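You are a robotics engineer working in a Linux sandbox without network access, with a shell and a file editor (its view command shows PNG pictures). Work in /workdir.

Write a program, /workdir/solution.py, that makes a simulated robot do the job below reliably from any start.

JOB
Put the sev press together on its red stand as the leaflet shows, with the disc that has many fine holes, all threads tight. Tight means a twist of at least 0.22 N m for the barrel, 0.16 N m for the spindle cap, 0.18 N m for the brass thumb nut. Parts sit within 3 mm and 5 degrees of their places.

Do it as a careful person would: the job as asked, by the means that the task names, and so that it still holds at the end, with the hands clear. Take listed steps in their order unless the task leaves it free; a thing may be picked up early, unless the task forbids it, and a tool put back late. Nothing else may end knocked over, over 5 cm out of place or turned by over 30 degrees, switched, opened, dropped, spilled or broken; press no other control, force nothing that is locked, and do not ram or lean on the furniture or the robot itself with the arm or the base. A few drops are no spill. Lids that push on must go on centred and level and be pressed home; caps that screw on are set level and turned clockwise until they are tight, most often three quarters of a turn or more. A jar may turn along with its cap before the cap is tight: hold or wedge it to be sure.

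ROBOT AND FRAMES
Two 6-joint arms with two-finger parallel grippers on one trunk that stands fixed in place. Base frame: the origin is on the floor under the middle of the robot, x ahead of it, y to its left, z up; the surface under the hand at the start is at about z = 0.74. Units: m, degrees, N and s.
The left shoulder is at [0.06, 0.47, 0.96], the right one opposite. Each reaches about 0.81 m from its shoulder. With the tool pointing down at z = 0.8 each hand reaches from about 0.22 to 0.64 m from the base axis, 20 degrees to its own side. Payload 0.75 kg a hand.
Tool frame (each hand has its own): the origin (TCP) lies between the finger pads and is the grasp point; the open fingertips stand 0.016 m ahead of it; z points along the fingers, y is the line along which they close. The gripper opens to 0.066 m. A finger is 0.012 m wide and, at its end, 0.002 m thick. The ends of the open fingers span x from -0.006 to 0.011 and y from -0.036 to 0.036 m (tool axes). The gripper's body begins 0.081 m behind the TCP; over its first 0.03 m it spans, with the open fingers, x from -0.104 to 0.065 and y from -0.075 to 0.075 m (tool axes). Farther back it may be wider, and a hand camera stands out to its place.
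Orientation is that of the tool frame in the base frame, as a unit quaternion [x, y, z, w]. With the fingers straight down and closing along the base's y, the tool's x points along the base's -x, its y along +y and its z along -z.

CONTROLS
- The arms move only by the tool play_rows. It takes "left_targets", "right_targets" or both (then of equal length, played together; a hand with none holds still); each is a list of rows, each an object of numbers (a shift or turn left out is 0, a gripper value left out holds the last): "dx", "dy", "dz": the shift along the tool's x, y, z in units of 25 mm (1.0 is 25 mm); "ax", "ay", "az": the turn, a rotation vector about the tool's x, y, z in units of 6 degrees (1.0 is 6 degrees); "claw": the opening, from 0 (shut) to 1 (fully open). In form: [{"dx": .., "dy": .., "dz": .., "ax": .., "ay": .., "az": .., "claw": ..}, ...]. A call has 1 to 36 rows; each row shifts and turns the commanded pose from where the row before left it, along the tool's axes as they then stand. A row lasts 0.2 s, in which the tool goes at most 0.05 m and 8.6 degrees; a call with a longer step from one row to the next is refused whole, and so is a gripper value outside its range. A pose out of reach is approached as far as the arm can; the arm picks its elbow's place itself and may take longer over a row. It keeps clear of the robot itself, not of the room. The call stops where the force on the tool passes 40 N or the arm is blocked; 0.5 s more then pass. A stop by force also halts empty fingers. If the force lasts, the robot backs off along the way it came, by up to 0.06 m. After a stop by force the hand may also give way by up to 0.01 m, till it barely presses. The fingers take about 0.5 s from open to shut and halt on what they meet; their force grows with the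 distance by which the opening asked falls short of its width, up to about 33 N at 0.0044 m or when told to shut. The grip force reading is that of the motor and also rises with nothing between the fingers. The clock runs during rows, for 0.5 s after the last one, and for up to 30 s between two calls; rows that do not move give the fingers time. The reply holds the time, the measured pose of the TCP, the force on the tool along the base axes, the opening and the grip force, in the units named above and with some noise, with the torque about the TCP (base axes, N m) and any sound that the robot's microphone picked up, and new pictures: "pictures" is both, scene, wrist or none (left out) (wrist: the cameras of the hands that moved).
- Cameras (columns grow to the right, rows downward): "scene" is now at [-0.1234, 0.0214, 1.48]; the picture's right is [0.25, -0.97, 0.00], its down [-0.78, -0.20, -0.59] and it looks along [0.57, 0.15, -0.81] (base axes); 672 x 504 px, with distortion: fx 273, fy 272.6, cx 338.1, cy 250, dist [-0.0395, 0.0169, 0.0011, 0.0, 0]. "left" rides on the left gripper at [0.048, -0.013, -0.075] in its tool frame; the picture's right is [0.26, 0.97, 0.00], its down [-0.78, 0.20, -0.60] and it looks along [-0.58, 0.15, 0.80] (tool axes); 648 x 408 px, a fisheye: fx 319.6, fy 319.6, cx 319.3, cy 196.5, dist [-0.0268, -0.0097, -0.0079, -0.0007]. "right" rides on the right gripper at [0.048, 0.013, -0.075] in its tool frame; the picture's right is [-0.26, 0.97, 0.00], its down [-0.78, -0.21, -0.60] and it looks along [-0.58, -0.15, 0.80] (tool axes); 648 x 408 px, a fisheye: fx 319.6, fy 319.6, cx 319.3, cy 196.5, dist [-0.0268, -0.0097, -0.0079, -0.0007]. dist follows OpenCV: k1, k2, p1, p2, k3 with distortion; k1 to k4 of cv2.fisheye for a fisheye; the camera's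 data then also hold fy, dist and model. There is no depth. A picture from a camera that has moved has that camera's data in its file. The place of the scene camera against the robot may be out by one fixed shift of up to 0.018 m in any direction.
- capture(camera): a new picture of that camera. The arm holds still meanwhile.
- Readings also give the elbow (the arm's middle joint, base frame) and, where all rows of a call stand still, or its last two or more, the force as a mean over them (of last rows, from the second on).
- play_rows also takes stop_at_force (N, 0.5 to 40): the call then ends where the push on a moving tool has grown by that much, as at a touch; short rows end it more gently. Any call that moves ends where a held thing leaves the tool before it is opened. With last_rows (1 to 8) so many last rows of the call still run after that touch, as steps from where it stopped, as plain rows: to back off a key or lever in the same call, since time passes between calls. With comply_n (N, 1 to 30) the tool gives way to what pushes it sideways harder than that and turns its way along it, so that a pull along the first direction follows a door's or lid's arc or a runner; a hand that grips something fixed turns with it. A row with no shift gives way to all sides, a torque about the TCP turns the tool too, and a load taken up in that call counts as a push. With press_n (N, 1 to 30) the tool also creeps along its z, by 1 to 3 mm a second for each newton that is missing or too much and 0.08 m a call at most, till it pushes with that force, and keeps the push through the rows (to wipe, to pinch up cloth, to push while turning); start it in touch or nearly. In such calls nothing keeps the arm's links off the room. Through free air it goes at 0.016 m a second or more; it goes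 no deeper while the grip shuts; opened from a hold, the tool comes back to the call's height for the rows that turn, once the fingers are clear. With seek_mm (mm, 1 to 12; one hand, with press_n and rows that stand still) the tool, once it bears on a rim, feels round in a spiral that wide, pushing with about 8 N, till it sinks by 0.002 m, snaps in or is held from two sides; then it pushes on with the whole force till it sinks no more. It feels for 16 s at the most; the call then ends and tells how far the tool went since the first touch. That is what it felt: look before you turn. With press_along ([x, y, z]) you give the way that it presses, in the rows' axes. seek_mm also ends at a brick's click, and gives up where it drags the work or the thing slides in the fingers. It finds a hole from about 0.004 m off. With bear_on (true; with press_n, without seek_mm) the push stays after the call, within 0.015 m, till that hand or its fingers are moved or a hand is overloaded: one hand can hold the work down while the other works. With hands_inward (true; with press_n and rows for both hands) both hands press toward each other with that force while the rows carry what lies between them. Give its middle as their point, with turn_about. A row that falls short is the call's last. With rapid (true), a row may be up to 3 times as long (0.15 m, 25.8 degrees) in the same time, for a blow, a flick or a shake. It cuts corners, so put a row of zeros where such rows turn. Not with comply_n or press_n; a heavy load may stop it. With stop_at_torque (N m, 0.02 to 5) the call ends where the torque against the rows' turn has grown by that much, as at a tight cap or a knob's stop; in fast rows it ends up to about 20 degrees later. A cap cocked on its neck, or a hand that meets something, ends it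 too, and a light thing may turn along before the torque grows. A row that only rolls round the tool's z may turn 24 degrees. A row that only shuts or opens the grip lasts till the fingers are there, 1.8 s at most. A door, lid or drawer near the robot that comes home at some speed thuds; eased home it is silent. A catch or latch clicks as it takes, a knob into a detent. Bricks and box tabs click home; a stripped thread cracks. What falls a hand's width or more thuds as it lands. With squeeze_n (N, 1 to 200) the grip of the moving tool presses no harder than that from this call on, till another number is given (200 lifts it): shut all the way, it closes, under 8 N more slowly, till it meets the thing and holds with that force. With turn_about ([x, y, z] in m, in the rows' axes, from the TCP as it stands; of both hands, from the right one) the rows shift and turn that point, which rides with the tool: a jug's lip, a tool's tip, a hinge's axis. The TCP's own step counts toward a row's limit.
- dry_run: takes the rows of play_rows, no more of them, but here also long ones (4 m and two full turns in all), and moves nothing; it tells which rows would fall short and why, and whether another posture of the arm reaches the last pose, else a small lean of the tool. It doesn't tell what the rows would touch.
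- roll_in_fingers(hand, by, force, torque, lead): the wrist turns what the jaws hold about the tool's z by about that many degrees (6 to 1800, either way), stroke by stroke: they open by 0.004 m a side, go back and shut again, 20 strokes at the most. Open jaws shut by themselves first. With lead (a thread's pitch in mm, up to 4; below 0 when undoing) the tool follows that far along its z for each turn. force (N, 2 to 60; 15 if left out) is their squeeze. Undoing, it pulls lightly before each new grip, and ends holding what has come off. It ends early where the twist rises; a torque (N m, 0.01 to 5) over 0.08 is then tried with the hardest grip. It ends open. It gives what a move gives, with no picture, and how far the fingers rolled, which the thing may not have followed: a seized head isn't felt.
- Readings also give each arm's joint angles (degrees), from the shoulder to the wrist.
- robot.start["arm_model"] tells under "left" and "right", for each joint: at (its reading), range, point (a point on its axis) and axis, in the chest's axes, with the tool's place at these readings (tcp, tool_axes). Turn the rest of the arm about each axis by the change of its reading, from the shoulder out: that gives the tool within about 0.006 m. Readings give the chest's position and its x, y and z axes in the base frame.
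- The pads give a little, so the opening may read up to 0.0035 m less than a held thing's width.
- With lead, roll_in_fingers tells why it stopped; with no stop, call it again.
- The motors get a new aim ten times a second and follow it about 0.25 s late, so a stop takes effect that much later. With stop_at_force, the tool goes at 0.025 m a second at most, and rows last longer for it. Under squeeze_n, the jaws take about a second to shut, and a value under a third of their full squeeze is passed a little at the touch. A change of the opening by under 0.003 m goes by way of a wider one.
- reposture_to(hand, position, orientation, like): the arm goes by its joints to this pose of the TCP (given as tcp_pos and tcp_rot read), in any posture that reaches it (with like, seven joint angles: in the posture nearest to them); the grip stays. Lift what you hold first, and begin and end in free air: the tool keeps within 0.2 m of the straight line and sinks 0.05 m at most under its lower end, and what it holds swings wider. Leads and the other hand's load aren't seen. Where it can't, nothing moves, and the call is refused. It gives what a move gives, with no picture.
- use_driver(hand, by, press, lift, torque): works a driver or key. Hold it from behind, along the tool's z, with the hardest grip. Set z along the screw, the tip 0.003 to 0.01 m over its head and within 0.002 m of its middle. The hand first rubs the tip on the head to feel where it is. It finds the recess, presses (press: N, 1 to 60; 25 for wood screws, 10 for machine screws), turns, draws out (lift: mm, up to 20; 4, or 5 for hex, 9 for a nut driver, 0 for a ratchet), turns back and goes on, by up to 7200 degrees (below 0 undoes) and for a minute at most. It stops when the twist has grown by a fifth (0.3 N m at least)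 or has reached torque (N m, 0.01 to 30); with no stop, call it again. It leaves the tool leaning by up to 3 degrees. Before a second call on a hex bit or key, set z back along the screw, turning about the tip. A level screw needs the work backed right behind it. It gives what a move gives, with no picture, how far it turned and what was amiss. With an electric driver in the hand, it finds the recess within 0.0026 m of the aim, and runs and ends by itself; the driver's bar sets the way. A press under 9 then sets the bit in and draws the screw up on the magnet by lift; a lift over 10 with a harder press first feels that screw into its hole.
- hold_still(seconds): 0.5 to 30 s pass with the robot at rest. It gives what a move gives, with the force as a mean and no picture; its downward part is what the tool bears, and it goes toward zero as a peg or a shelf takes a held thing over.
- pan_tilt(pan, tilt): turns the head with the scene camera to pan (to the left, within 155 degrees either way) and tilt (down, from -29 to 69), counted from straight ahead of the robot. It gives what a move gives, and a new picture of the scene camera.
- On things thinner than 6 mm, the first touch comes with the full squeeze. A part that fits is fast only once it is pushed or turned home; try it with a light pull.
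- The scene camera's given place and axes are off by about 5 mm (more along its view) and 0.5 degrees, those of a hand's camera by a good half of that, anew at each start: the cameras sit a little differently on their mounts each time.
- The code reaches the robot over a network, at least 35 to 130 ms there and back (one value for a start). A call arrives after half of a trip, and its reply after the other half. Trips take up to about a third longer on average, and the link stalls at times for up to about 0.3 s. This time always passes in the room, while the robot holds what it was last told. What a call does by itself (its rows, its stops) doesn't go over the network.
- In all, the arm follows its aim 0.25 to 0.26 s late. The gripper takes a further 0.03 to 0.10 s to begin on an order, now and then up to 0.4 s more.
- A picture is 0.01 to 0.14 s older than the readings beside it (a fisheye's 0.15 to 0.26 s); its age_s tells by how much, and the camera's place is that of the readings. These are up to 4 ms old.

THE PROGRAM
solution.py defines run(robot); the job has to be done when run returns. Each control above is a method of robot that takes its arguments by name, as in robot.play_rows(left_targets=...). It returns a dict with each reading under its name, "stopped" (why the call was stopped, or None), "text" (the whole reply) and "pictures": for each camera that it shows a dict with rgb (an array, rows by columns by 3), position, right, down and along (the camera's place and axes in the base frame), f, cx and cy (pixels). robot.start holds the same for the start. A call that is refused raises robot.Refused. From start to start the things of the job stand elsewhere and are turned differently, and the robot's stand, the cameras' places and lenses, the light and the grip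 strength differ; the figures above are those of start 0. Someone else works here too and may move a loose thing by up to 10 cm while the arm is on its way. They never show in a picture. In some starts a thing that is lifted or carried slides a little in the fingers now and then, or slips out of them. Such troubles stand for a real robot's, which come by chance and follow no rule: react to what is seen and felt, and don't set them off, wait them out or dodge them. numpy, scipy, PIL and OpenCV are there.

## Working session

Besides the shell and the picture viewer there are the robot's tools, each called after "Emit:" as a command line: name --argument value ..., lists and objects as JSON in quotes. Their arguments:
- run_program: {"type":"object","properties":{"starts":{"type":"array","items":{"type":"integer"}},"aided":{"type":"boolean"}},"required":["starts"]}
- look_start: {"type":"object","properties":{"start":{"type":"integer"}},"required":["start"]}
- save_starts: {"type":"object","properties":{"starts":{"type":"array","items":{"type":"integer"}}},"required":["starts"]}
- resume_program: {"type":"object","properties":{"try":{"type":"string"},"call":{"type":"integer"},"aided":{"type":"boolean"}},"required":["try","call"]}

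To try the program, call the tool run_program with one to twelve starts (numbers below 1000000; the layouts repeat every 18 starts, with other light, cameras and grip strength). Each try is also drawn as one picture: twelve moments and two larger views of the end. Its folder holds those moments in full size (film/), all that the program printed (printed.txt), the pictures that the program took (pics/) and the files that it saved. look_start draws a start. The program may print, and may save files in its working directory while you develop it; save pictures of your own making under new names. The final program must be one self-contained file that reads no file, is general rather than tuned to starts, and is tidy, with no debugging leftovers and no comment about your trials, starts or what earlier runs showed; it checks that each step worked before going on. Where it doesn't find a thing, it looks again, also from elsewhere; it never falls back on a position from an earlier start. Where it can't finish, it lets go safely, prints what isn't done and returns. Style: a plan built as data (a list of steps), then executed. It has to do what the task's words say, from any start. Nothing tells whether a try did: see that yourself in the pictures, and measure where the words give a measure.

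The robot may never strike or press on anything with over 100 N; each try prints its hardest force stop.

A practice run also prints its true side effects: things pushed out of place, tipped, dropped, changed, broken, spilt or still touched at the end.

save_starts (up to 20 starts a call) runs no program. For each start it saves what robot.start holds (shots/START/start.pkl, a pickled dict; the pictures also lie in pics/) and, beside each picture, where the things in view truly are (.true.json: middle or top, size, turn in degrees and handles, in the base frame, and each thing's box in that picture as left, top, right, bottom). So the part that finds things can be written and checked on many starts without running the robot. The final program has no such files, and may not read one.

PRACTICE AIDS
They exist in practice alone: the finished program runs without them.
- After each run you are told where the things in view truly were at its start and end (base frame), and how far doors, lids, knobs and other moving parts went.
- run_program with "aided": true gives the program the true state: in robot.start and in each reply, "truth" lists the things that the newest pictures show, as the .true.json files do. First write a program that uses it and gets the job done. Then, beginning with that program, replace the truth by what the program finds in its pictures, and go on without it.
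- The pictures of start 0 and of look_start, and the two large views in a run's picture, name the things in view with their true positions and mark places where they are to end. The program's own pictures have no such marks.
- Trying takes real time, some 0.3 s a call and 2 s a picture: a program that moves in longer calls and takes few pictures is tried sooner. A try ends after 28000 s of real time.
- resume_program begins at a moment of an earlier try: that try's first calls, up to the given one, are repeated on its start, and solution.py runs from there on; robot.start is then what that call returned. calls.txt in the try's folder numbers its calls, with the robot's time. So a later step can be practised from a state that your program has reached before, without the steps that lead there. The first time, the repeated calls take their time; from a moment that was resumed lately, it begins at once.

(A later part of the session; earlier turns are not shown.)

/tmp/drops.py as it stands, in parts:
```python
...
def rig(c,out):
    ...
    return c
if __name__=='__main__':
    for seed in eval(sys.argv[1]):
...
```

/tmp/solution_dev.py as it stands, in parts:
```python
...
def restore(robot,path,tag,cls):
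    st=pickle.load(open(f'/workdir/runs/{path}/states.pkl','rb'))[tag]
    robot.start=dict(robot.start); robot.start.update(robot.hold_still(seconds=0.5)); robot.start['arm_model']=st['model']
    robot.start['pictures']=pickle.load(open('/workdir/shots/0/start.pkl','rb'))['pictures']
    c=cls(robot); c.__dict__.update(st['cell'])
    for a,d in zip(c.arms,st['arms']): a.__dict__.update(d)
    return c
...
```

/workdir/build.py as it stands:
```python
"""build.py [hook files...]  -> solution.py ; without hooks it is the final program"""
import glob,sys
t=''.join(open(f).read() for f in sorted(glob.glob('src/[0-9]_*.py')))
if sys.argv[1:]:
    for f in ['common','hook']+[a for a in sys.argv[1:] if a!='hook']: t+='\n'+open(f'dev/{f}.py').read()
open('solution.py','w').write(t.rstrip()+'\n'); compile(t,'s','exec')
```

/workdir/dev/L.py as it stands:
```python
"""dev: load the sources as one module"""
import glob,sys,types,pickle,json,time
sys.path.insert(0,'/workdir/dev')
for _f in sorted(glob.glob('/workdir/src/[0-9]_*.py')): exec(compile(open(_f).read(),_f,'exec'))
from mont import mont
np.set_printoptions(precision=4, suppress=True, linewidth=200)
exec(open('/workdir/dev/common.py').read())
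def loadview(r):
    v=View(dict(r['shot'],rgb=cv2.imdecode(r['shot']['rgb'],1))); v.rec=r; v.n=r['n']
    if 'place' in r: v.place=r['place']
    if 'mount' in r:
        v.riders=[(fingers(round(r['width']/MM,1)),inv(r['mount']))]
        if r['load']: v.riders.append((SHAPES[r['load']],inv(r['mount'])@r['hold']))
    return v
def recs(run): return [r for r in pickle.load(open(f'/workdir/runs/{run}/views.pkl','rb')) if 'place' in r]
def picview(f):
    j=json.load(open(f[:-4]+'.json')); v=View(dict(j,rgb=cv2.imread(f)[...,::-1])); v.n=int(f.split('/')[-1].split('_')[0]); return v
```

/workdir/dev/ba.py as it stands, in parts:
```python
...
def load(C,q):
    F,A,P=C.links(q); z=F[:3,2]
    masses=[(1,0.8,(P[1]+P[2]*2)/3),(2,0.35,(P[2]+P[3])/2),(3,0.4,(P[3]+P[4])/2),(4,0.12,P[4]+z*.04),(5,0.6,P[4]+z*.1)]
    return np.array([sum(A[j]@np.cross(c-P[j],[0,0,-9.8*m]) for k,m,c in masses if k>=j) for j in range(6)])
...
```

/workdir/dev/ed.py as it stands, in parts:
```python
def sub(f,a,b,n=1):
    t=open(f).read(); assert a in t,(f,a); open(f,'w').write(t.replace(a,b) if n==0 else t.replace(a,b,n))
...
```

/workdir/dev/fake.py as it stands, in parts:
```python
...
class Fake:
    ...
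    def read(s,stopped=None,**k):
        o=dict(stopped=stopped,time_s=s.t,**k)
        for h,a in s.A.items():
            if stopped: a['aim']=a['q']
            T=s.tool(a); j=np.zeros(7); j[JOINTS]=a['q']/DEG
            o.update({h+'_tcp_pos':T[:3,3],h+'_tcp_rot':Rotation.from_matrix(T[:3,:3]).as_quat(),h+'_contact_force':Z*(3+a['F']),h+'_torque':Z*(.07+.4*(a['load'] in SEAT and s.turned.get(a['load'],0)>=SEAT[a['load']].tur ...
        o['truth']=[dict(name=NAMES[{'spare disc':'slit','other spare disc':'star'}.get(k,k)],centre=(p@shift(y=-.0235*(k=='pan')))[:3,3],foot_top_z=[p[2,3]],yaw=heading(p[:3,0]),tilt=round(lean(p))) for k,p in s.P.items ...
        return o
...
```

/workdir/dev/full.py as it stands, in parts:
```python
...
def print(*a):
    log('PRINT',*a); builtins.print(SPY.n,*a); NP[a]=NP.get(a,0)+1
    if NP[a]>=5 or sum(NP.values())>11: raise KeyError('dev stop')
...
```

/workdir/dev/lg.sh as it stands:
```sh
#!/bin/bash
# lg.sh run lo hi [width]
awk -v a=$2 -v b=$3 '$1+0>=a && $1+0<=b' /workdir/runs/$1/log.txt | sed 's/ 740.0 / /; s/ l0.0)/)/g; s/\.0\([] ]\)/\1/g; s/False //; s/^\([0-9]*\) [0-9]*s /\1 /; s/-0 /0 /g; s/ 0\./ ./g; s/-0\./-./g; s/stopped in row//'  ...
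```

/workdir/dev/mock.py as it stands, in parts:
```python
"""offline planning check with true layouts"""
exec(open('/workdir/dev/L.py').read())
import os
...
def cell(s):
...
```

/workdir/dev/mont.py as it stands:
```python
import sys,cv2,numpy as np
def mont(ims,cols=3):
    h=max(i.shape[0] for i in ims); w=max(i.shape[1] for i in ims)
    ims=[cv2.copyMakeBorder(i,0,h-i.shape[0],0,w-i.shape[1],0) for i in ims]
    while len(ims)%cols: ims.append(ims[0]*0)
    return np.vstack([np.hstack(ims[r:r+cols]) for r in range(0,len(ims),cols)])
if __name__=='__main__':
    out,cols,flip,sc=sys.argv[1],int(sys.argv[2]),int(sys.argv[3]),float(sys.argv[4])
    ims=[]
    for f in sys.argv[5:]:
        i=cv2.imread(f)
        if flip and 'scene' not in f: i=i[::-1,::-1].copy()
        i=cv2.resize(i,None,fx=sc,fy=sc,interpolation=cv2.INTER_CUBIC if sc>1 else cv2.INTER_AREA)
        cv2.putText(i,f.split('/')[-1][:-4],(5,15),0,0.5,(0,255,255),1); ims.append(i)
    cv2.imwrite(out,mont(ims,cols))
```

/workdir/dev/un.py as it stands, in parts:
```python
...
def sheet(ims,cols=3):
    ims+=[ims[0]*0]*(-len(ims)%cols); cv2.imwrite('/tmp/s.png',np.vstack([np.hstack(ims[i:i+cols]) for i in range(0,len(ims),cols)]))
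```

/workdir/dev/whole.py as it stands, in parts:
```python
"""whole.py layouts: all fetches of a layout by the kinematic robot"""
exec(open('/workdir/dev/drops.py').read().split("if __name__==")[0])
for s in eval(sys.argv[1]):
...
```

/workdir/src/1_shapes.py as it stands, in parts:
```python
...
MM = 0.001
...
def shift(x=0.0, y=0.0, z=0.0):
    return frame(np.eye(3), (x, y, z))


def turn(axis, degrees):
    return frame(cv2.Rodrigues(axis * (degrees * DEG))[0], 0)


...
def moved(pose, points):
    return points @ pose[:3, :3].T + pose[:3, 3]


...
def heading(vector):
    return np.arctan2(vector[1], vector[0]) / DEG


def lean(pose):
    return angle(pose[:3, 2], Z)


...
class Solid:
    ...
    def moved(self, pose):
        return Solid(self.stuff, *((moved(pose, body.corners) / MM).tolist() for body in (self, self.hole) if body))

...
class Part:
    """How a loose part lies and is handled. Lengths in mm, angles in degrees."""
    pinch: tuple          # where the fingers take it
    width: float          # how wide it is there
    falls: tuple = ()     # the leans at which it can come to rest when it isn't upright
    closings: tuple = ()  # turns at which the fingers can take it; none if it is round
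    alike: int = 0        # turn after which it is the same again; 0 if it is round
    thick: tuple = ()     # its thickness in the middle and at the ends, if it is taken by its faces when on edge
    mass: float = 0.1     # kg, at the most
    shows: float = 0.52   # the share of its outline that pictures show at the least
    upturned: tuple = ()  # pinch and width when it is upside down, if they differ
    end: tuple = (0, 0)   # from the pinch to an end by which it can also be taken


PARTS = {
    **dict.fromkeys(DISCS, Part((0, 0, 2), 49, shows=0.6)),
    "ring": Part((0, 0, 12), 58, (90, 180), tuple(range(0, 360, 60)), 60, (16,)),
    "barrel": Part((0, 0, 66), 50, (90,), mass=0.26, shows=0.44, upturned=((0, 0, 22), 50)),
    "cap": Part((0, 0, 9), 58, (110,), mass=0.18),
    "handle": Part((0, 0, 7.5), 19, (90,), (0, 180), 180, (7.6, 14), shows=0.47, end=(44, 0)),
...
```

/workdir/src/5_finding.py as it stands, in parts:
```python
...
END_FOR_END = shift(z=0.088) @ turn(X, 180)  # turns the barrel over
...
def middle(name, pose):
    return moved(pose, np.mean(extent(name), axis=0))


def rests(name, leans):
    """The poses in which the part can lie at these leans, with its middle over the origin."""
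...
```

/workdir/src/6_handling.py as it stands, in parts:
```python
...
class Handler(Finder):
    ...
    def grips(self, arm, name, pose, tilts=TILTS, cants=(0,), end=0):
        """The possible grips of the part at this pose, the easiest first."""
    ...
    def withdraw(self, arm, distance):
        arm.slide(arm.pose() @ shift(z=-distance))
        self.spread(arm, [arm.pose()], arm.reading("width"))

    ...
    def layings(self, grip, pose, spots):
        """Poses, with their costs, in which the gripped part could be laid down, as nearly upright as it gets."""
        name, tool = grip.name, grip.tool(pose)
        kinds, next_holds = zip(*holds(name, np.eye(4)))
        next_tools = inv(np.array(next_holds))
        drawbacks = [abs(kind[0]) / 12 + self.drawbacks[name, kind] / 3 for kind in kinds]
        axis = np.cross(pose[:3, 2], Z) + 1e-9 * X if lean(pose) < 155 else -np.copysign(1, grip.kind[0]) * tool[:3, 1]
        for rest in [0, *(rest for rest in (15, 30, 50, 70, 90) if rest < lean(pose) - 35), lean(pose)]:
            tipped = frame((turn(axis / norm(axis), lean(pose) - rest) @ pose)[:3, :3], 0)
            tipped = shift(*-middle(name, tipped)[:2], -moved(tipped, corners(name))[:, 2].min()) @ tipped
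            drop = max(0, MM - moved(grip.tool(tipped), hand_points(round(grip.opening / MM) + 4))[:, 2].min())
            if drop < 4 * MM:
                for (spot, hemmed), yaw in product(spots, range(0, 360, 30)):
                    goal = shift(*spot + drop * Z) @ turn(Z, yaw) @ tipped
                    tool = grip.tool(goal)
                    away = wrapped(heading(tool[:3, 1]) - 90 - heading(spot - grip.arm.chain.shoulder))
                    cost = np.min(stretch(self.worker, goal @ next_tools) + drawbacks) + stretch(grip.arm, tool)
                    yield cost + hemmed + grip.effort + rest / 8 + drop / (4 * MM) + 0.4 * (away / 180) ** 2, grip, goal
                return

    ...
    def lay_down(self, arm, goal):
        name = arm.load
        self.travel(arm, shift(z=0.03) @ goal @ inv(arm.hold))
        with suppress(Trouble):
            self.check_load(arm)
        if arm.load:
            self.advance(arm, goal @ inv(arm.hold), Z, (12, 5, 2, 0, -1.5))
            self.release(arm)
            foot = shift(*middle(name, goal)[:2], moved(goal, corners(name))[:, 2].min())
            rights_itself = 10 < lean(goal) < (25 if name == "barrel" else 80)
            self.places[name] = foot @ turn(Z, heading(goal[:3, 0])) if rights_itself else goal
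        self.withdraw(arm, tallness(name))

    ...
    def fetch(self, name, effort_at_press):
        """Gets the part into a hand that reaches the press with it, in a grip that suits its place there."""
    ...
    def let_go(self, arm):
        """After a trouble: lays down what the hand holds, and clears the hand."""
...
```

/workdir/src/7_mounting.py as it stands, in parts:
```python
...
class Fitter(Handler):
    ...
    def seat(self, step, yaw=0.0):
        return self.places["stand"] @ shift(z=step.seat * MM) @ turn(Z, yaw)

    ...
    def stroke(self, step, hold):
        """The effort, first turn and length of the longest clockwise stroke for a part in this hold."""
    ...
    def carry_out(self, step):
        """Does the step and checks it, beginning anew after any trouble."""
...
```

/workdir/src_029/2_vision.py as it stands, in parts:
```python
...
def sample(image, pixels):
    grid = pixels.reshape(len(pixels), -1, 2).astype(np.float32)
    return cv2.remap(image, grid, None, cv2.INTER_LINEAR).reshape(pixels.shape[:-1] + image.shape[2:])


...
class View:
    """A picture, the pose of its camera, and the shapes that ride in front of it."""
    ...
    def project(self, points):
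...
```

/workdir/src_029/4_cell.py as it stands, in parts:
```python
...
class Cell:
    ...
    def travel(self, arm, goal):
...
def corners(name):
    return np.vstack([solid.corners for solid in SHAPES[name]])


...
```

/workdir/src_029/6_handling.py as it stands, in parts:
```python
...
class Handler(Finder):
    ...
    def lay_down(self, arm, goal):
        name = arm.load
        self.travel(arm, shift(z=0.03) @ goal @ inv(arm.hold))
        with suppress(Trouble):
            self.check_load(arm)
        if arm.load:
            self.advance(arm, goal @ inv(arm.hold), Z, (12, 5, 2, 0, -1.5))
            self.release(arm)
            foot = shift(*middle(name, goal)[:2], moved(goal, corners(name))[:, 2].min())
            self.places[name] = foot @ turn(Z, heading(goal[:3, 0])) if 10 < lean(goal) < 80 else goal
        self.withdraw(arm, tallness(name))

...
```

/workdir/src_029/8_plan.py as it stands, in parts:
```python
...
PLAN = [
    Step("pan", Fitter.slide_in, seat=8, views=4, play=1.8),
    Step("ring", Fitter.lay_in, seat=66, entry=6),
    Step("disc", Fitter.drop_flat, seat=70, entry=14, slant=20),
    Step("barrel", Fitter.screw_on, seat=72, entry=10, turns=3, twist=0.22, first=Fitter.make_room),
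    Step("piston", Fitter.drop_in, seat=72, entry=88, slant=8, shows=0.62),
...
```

```bash
cd /workdir && export OPENBLAS_NUM_THREADS=1 && cat > dev/flip.py <<'E'
"""flip.py layouts: the barrel turns out upside down over the ring; kinematic recovery"""
exec(open('/workdir/dev/drops.py').read().split("if __name__==")[0])
for s in eval(sys.argv[1]):
    c=cell(s); out=[]; c.knocks={}; rig(c,out); t0=time.process_time(); st=PLAN[3]; c.target=name='barrel'
    for p in PLAN[:3]: c.places[p.part]=c.seat(p,0); c.mounted.append(p.part)
    then=copy(c); then.places,then.mounted={**c.places,'tower':c.places['stand']},[*c.mounted,'tower']
    for n in ('piston','cap','handle','nut'):
        now,later=(min((g.effort for a in c.arms for g in k.grips(a,n,c.places[n])),default=9) for k in (c,then))
        if later>min(now,4)+2 or later>3: out.append(f'{n}:{now:.1f}/{later:.1f}')
    memo={}
    def g(h): return memo.get(h.tobytes()) or memo.setdefault(h.tobytes(),c.stroke(st,h)[0])
    lay=c.lay_down
    def l(a,goal):
        lay(a,goal); P=c.places[name]
        if 25<lean(P)<89: c.places[name]=shift(*middle(name,P)[:2],moved(P,corners(name))[:,2].min())@turn(Z,heading(P[:3,2])+90)@next(rests(name,[90]))
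    c.lay_down=l
    def finish():
        a=c.fetch(name,g); e,yaw=c.stroke(st,a.hold)[:2]
        c.travel(a,shift(z=40*MM)@c.seat(st,yaw)@inv(a.hold)); return a
    try:
        a=finish(); a.hold=a.hold@END_FOR_END; out.append('| FLIP')
        for attempt in range(3):
            try:
                for a in c.arms: c.let_go(a)
                finish(); out.append('ok'); break
            except Trouble as e: out.append('['+str(e)+']')
    except Trouble as e: out.append('FAIL '+str(e))
    print(s,'%.0fs'%(time.process_time()-t0),' '.join(out).replace('/0.','/.'),c.knocks or '',flush=True)
E
(timeout 280 python3 dev/flip.py "[7,0,1,2,3,4,5,6,8]" > /tmp/f1.txt 2>&1 & timeout 280 python3 dev/flip.py "[10,9,11,12,13,14,15,16,17]" > /tmp/f2.txt 2>&1; wait); cat /tmp/f1.txt /tmp/f2.txt
```

```text
7 35s L0/.0 | FLIP >l180 L46/1.0 >l70 L10/.1 >l0 L0/.0 ok 
0 32s L-10/.6 | FLIP >l180 L46/1.1 >l70 L10/.1 >l0 L0/.0 ok 
1 38s R0/.0 >l0 L-20/.6 | FLIP >l180 L46/1.0 >l70 L10/.1 >l0 L0/.0 ok 
2 28s R-20/.3 >l0 L-10/.0 | FLIP >l180 L46/1.1 >l70 L20/.2 >l0 L-10/.1 ok 
3 35s R-20/.2 >l0 L-20/.2 | FLIP >l180 L46/1.1 >l70 L10/.1 >l0 L-20/.2 ok 
4 27s L-20/.2 | FLIP >l180 L46/1.1 >l70 L10/.1 >l0 L-20/.2 ok 
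5 39s R-30/.6 >l0 L0/.7 | FLIP >l180 L46/1.0 >l70 L10/.1 >l0 L0/.0 ok 
6 31s L-10/.6 | FLIP >l180 L46/1.1 >l70 L10/.1 >l0 L0/.0 ok 
10 35s handle:9.0/9.0 R-20/.2 >l0 L-10/.4 | FLIP >l180 L46/1.0 >l70 L10/.1 >l0 L0/.0 ok 
9 37s R-20/.4 >l0 L0/.9 | FLIP >l180 L46/1.0 >l70 L10/.1 >l0 L0/.0 ok 
11 43s R-30/.4 >l0 L-20/.2 | FLIP >l180 L46/1.1 >l70 L10/.1 >l0 L-20/.2 ok 
12 42s R-10/.0 >l0 L0/.1 | FLIP >l180 L46/1.0 >l70 L10/.1 >l0 L0/.0 ok 
13 35s R-20/.2 >l0 L-10/.6 | FLIP >l180 L46/1.0 >l70 L10/.1 >l0 L0/.0 ok 
14 29s L-40/.9 >l0 L0/.0 | FLIP >l180 L46/1.1 >l70 L10/.8 >l0 L0/.0 ok 
15 42s R-10/.0 >l0 L0/.4 | FLIP >l180 L46/1.0 >l70 L10/.1 >l0 L0/.0 ok 
```

```bash
cd /workdir && export OPENBLAS_NUM_THREADS=1 && cat > /tmp/e.py <<'E'
exec(open('/workdir/dev/ed.py').read())
sub('src/1_shapes.py','''upturned=((0, 0, 22), 50)),''','''upturned=((0, 0, 22), 50), stages=(15, 90)),''')
sub('src/1_shapes.py','''    end: tuple = (0, 0)   # from the pinch to an end by which it can also be taken
''','''    end: tuple = (0, 0)   # from the pinch to an end by which it can also be taken
    stages: tuple = (15, 30, 50, 70, 90)  # leans at which it may be let go if it can't be stood up in one grip
''')
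sub('src/6_handling.py','''            rights_itself = 10 < lean(goal) < (25 if name == "barrel" else 80)
            self.places[name] = foot @ turn(Z, heading(goal[:3, 0])) if rights_itself else goal''','''            self.places[name] = foot @ turn(Z, heading(goal[:3, 0])) if 10 < lean(goal) < 80 else goal''')
sub('src/6_handling.py','''for rest in (15, 30, 50, 70, 90) if rest''','''for rest in PARTS[name].stages if rest''')
E
python3 /tmp/e.py && python3 build.py && (timeout 100 python3 dev/flip.py "[7,3]" > /tmp/f1.txt 2>&1 & timeout 130 python3 dev/whole.py "[10]" > /tmp/f2.txt 2>&1; wait); cat /tmp/f1.txt /tmp/f2.txt
cat > dev/from.py <<'F'
def _run(robot):
    c=restore(robot,'032_start151','x',Fitter); step=PLAN[3]; c.worker=c.left
    c.turned.clear(); d=shift(.004,-.006)
    for k,p in dict(piston=(.331,-.209,.74),cap=(.547,-.123,.74),nut=(.433,-.195,.74),handle=(.353,-.037,.744)).items(): c.places[k]=d@shift(*p)@turn(Z,77)
    c.places['spare disc']=d@shift(.337,.407,.758); c.places['other spare disc']=d@shift(.32,.562,.758)
    c.withdraw(c.left,.07)
    c.carry_out(step)
F
python3 build.py full from
```

```text
7 35s L0/.0 | FLIP >l180 L30/.4 >l90 L10/.1 >l0 L0/.0 ok 
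3 39s R-20/.2 >l0 L-20/.2 | FLIP >l180 L30/.4 >l90 L10/.1 >l0 L-20/.2 ok 
10 49s | pan L0/.1 | ring L10/.1 | disc L0/.0 | barrel L0/1.5 FAIL the fingers missed the handle | piston R-30/.5 >l0 L-10/.2 | cap L-40/1.4 >l0 L0/.0 | handle L0/1.5 >l0 L0/.0 | nut L-40/1.1 >l0 L0/.0 | AGAIN FAIL no hand gets at the part {'shut_on:hand-handle': -2}
```

Emit:
resume_program --try "032_start151" --call 455 --aided true

```text
start 151: the program ran to its end; ended at 1494 s after 229 calls; force stops 0; side effects: none; picture: runs/035_start151/film.png
truly, at the start (base frame, m): press stand middle [0.442, 0.215, 0.776], turned -85.0 degrees; catch pan middle [0.449, 0.532, 0.755], turned -171.0 degrees; six-sided ring middle [0.434, -0.052, 0.752], turned -17.0 degrees; fine-holed disc middle [0.329, 0.485, 0.759], turned -84.0 degrees; piston middle [0.331, -0.209, 0.756], turned -134.0 degrees; cross handle middle [0.353, -0.037, 0.751], turned 77.0 degrees; barrel middle [0.285, 0.212, 0.784], turned -152.0 degrees; spindle cap middle [0.547, -0.123, 0.784], turned -34.0 degrees; brass thumb nut middle [0.433, -0.195, 0.749], turned 28.0 degrees; slit disc middle [0.337, 0.407, 0.759], turned -84.0 degrees; leaflet middle [0.671, 0.27, 0.873], turned -87.0 degrees; grey tray middle [0.386, -0.019, 0.748], turned -91.0 degrees; green tray middle [0.4, 0.492, 0.749], turned -84.0 degrees; star disc middle [0.32, 0.562, 0.759], turned -84.0 degrees
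truly, at the end (base frame, m): press stand middle [0.442, 0.214, 0.776], turned -85.0 degrees; catch pan middle [0.419, 0.212, 0.759], turned -85.0 degrees; six-sided ring middle [0.442, 0.214, 0.814], turned 32.0 degrees; piston middle [0.331, -0.209, 0.756], turned -134.0 degrees; cross handle middle [0.353, -0.037, 0.751], turned 77.0 degrees; barrel middle [0.442, 0.214, 0.856], turned -158.0 degrees; spindle cap middle [0.547, -0.123, 0.784], turned -34.0 degrees; brass thumb nut middle [0.433, -0.195, 0.749], turned 28.0 degrees; folded yellow t-shirt middle [0.433, -0.509, 0.77], turned -89.0 degrees; folded yellow t-shirt middle [0.437, -0.505, 0.75], turned -91.0 degrees; slit disc middle [0.337, 0.407, 0.759], turned -84.0 degrees; leaflet middle [0.673, 0.269, 0.873], turned -88.0 degrees; grey tray middle [0.386, -0.019, 0.748], turned -91.0 degrees; green tray middle [0.4, 0.493, 0.749], turned -84.0 degrees; star disc middle [0.32, 0.562, 0.759], turned -84.0 degrees; blue basket middle [0.664, -0.538, 0.757], turned 0.0 degrees
40 Trouble: the barrel is upside down; trying again.
```

```bash
cd /workdir; dev/lg.sh 035_start151 0 300 150 | grep -v -E " twist | press | confirm " 
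```

```text
8 seek barrel 2 1 .71/31 (-.4 .7 72.5 y84.9) true (0.1 1 72 y-176 t180)
8 PICK left barrel tilt (0, 0) eff .00 open 64 (446.5 208.3 812.3 y-1.6)
19 advance left .8 [0.3 0 .8 | .2 .1 .1] P 4.9 
23 inhand barrel [-.1 -.2 -.1 | 0 0 -.1] .39 (-1.2 -.7 102.1 y85.1 l0.7) true (0 0 101 y-176 t179) w .0496
25 inhand barrel [-.2 .1 0 | 0 -.1 .2] .48 (0 -3.2 107.3 y-130.2 l0.4) true (-1.3 -2.9 106 y-32 t180) w .0496
27 inhand barrel [0.1 -.1 -.1 | 0 0 .2] .41 (-.4 -.2 91 y-130 l0.1) true (-1.1 -.9 90 y-31 t180) w .0496
39 advance left 1 [1.3 -.2 1 | -.6 -.2 -0] P 13.9 (0.1 1 72 y-32 t180)
40 PRINT Trouble: the barrel is upside down; trying again.
40 LAY left barrel (420.1 494.5 832.3 y53.4 l179.4)
42 inhand barrel [-.8 .4 .1 | 0 0 -0] .47 (-288.1 -11 118.5 y140.1 l179.4) true (-287.5 -5 30 y-122 t179) w .0494
47 advance left .4 [1.3 1.3 .4 | .3 -.2 -.1] P 10.9 (-289.4 -3.8 4 y-123 t178)
50 advance left 0 [0 0 0 | 0 0 0] P -1.3 
60 seek barrel 2 1 .66/34 (-290 -9.8 92.1 y141 l179.4) true (-289.5 -4.8 4 y-124 t180)
60 PICK left barrel tilt (30, 0) eff .45 open 64 (419.4 496.7 831.9 y54.2 l179.4)
72 advance left 2.7 [1.6 .3 2.2 | 0 0 -.4] P 4.6 
77 inhand barrel [-.1 .1 -.4 | 0 0 1] .50 (-289.2 -10.4 120.8 y139.3 l179.5) true (-289.6 -5.8 32 y-124 t180) w .0488
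77 LAY left barrel (430.6 466.2 769.5 y173.3 l90.5)
79 inhand barrel [-1.5 .4 -.2 | 0 0 -1.3] .38 (-260.6 -4.1 57.5 y-98.5 l90.3) true (-303.5 7.5 11 y-93 t99) w .049
84 advance left .9 [1.5 -.4 .9 | -.1 -.4 -.3] P 8.8 (-301 13.3 -6 y-100 t90)
92 seek barrel 2 1 .80/55 (-258 1.3 28.2 y-100.3 l90.6) true (-301 13.3 -6 y-100 t90)
92 PICK left barrel tilt (10, 0) eff .09 open 64 (432.4 465.4 768 y173 l90.6)
103 advance left 0 [-.5 .4 -.1 | -.2 .2 -.3] P 3.6 
106 inhand barrel [-1.1 .1 -.1 | 0 0 0] .57 (-256.2 -5.2 55.8 y-101.4 l90.9) true (-299.4 8.1 20 y-99 t90) w .0492
106 LAY left barrel (555 570 y-155.4)
108 inhand barrel [0.9 -.1 .1 | 0 0 0] .37 (-357.1 130.2 27.8 y-68.6 l0.7) true (-355.4 137.5 26 y-164 t4) w .0486
113 advance left .5 [0.5 .4 .5 | .3 -.1 .1] P 6.8 (-354.4 137.4 -1 y-164 t4)
121 seek barrel 2 1 .68/37 (-358.8 133.7 .5 y83.6) true (-357.2 139.7 0 y-164 t0)
121 PICK left barrel tilt (0, 0) eff .00 open 64 (558.8 573.5 740.4 y-3.1)
134 advance left 1.4 [-.2 -.1 1.4 | -.2 .2 .2] P 5.4 
137 inhand barrel [-1.9 .4 -.4 | 0 0 .1] .34 (-359.7 136.6 27.7 y87.3 l0.5) true (-357.1 140.7 29 y-164 t1) w .0495
139 inhand barrel [1.3 -.2 -.1 | 0 0 -.1] .39 (-.9 -.9 101.4 y-173.5 l1.3) true (-.1 -1 101 y-61 t1) w .0492
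141 inhand barrel [0.3 -.1 -.2 | 0 0 .1] .41 (-1.3 1.1 88.5 y-173.1 l0.1) true (-.9 1.1 88 y-61 t0) w .0492
150 advance left 6.3 [0.8 -.3 6.3 | -.6 -.1 -.1] P 15.3 (1 -.1 78 y-59 t0)
211 WOUND barrel 1075 .36 l0 g26 dw-.4 s-85 18:177 14:176 14:175 27:173 30:172 36:171 40:170
222 WOUND barrel 1093 .44 l1 g27 dw0 s-85 15:170 10:171 44:170 52:170
229 MEASURE barrel .59/95 (-.2 .5 70.5 y21.3) true (0 0 72 y-73 t0)
229 MARK barrel
229 FINAL pan(0 .4 8 y0 t0) ring(0 0 66 y117 t0) disc(1 -.1 70 y-124 t0) barrel(0 0 72 y-73 t0) piston(411.7 -147.4 0 y-49 t0) cap(344.9 75.2 0 y51 t0
229 CPU {'grips': 30, 'stroke': 2, 'survey': 0, 'travel': 2, 'close_views': 1, 'put_down': 0, 'review': 3, 'seek': 6, 'hover': 0, 'confirm': 1, 'advan
229 END cpu 77 real 572 {'hold_still': [1.0, 1], 'play_rows': [193.0, 454], 'capture': [35.0, 40]}
```

```bash
cd /workdir && grep -h FINAL runs/*/log.txt | grep -o "disc([^)]*)" | awk '{print $NF}' | sort | uniq -c; grep -l -E "disc slipped|disc is no longer" runs/*/printed.txt; grep -h FINAL runs/*/log.txt | grep -o "handle([^)]*)" | awk '{print $NF}' | sort | uniq -c; sed -n 185,210p src/1_shapes.py; python3 build.py; cp -r src src_030; cp solution.py solution_030.py; awk 'length>120' solution.py
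```

```text
     74 t0)
      1 t102)
      1 t180)
      1 t26)
      1 t46)
runs/018_start39/printed.txt
runs/030_start144/printed.txt
runs/032_start151/printed.txt
runs/032_start154/printed.txt
     97 t0)
      6 t180)
      3 t5)
      1 t6)
      2 t7)
      2 t9)
      2 t90)

DISCS = ("disc", "spare disc", "other spare disc")
SHAPES = {
    "stand": [Solid("red", slab(150, 132, 1.5, 8, 2)), Solid("red", box(144, 80, 60, 66), rod(44, 60, 66)),
              Solid("red", rod(68.5, 66, 72, sides=6), rod(60, 66, 72, sides=6)),
              Solid("red", box(60, 6, 8, 18, at=(0, 55))),
              *(Solid("steel", rod(14, 8, 60, sides=16, at=(x, 0))) for x in (-62, 62))],
    "pan": [Solid("steel", lathe((91, 0), (101, 22)), lathe((89.6, 2.4), (97.6, 22))),
            Solid("dark", box(17.4, 48, 15, 22, at=(0, -74)))],
    "ring": [Solid("brass", rod(58, 4, 16, sides=6), rod(51.5, 4, 16)),
             Solid("brass", rod(58, 0, 4, sides=6), rod(40, 0, 4))],
    **dict.fromkeys(DISCS, [Solid("brass", rod(49, 0, 2))]),
    "barrel": [Solid("brass", rod(49.3, 0, 88), rod(44.5, 0, 88))],
    "piston": [Solid("steel", rod(43.3, 0, 7)), Solid("steel", rod(14, 7, 31.5, sides=20))],
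    "cap": [Solid("brass", lathe((58, 0), (58, 15), (21, 16.6))), Solid("brass", rod(21, 16.6, 27, sides=20)),
            Solid("steel", rod(11, 27, 66.5, sides=16)), Solid("steel", rod(17.8, 66.5, 70, sides=20)),
            Solid("steel", box(7.8, 7.8, 70, 77)), Solid("steel", rod(5, 77, 87, sides=16))],
    "handle": [Solid("brass", box(65.4, 19, 3.2, 10.8), box(9.5, 9.5, 3.2, 10.8)),
               *(Solid("wood", slab(29, 19.5, 0, 14, 4, at=(x, 0))) for x in (-47.3, 47.3))],
    "nut": [Solid("brass", lathe((26, 5), (26, 14), (10, 18), sides=28)),
            Solid("brass", rod(15.4, 0, 5, sides=20), rod(6.6, 0, 5, sides=16)),
            Solid("dark", rod(6.6, 0.1, 5, sides=16))],
    "tower": [Solid("unseen", rod(58, 66, 215, sides=12)), Solid("unseen", rod(90, 215, 245, sides=12))],
    "leaflet": [Solid("paper", [(x, y, z) for x in (-210, 210) for y, z in ((-96, 0), (40, 265), (-92, 0))])],
    "green tray": [tray("green"), *(Solid("wood", rod(22, 4, 17.5, sides=12, at=(x, -72))) for x in (-78, 0, 78))],
    "grey tray": [tray("grey"), *(Solid("wood", box(8, 40, 4, 16, at=(x, -76))) for x in (-67, -23))],
```

```bash
cd /workdir && grep FINAL runs/*/log.txt | grep -E "(disc|handle)\([^)]*t180" | cut -c1-420; python3 - <<'E'
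import json,glob
for f in sorted(glob.glob('/workdir/shots/*/pics/000_scene.true.json')):
    d=json.load(open(f)); d=d if isinstance(d,list) else d.get('things',d)
    for t in d:
        if t.get('tilt',0)>20: print(f,t['name'],t['tilt'])
E
```

```text
runs/017_start52/log.txt:405 837s FINAL pan(0.1 -0.7 8.0 y0.0 t0) ring(68.6 -120.9 78.0 y173.0 t180) disc(70.0 -121.2 88.0 y-137.0 t180) barrel(68.6 -120.9 0.0 y101.0 t180) piston(119.3 169.3 4.0 y-21.0 t0) cap(232.5 231.2 4.0 y30.0 t0) handle(200.2 127.2 4.0 y-156.0 t0) nut(317.6 291.9 0.0 y-53.0 t0)
runs/023_start71/log.txt:354 1836s FINAL pan(0.1 -1.5 8.0 y0.0 t0) ring(0.0 0.0 66.0 y-123.0 t0) disc(1.0 -0.0 70.0 y141.0 t0) barrel(0.0 0.0 72.0 y150.0 t0) piston(-0.0 -1.0 72.0 y-132.0 t0) cap(0.0 0.0 149.0 y-110.0 t0) handle(0.0 0.0 216.0 y70.0 t180) nut(0.0 0.0 227.0 y-30.0 t0) handle(0.0 0.0 216.0 y70.0 t180) nut(0.0 0.0 227.0 y-30.0 t0) pan(0.1 -1.5 8.0 y0.0 t0)
runs/025_start111/log.txt:1105 2048s FINAL pan(-0.5 -2.0 8.0 y0.0 t0) ring(0.0 0.0 66.0 y57.0 t0) disc(-0.7 -0.7 70.0 y-10.0 t0) barrel(0.0 0.0 72.0 y167.0 t0) piston(0.0 0.0 72.0 y34.0 t0) cap(0.0 0.0 149.0 y-135.0 t0) handle(0.0 0.0 216.0 y-135.0 t180) nut(0.0 0.0 227.0 y9.0 t0) handle(0.0 0.0 216.0 y-135.0 t180) nut(0.0 0.0 227.0 y9.0 t0) pan(-0.5 -2.0 8.0 y0.0 t0)
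runs/025_start125/log.txt:941 1932s FINAL pan(0.2 -0.5 8.0 y0.0 t0) ring(-0.0 0.0 66.0 y177.0 t0) disc(0.0 1.0 70.0 y142.0 t0) barrel(-0.0 0.0 72.0 y-138.0 t0) piston(-0.0 0.0 72.0 y-145.0 t0) cap(-0.0 0.0 149.0 y-2.0 t0) handle(-0.0 0.0 216.0 y177.0 t180) nut(-0.0 0.0 227.0 y-145.0 t0) handle(-0.0 0.0 216.0 y177.0 t180) nut(-0.0 0.0 227.0 y-145.0 t0) pan(0.2 -0.5 8.0 y0.0 t0)
/workdir/shots/13/pics/000_scene.true.json brass thumb nut 180
/workdir/shots/139/pics/000_scene.true.json brass thumb nut 180
/workdir/shots/17/pics/000_scene.true.json cross handle 90
```

```bash
cd /workdir && export OPENBLAS_NUM_THREADS=1 && cat > /tmp/h.py <<'E'
exec(open('/workdir/dev/L.py').read())
ims=[]
for run in ('025_start125','025_start111','025_start120','029_start134'):
    Vs=pickle.load(open(f'/workdir/runs/{run}/views.pkl','rb'))
    sel=[r for r in Vs if any(k=='handle' and lean(p)<10 for k,p in r.get('items',[])) and not r.get('load') and [p for k,p in r['items'] if k=='handle'][0][2,3]<.8]
    for r in sel[-2:]:
        sh=dict(r['shot'],rgb=cv2.imdecode(r['shot']['rgb'],1)); v=View(sh); v.place=r['place']
        P=[p for k,p in r['items'] if k=='handle'][-1]
        pts=np.array([[[x*MM,y*MM,.0115] for x in np.arange(-66,66,.125)] for y in np.arange(-12,12,.2)])
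        im=np.ascontiguousarray(sample(v.rgb,v.project(moved(P,pts)))[...,::-1]); im=(im/im.max()*255).astype(np.uint8)
        t=[t.get('tilt') for t in r['truth'] if t['name']=='cross handle']
        cv2.putText(im,f'{run} {t}',(0,15),0,.5,(0,0,255)); ims.append(im)
cv2.imwrite('/tmp/s.png',np.vstack(ims))
E
python3 /tmp/h.py
```

```text
(no output)
```

View /tmp/s.png

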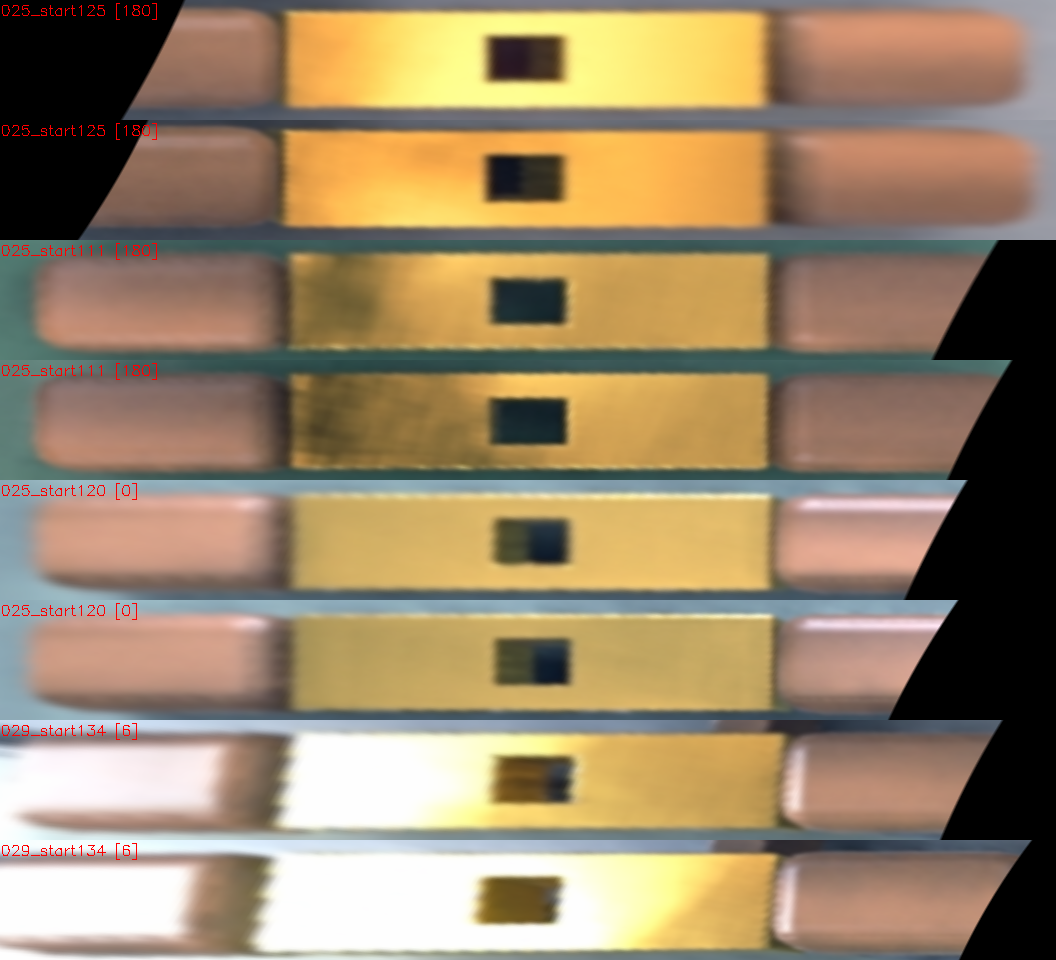

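```bash
cd /workdir && python3 build.py && cmp solution.py solution_030.py && grep -c -E "SPY|pickle" solution.py
```

```text
0
```

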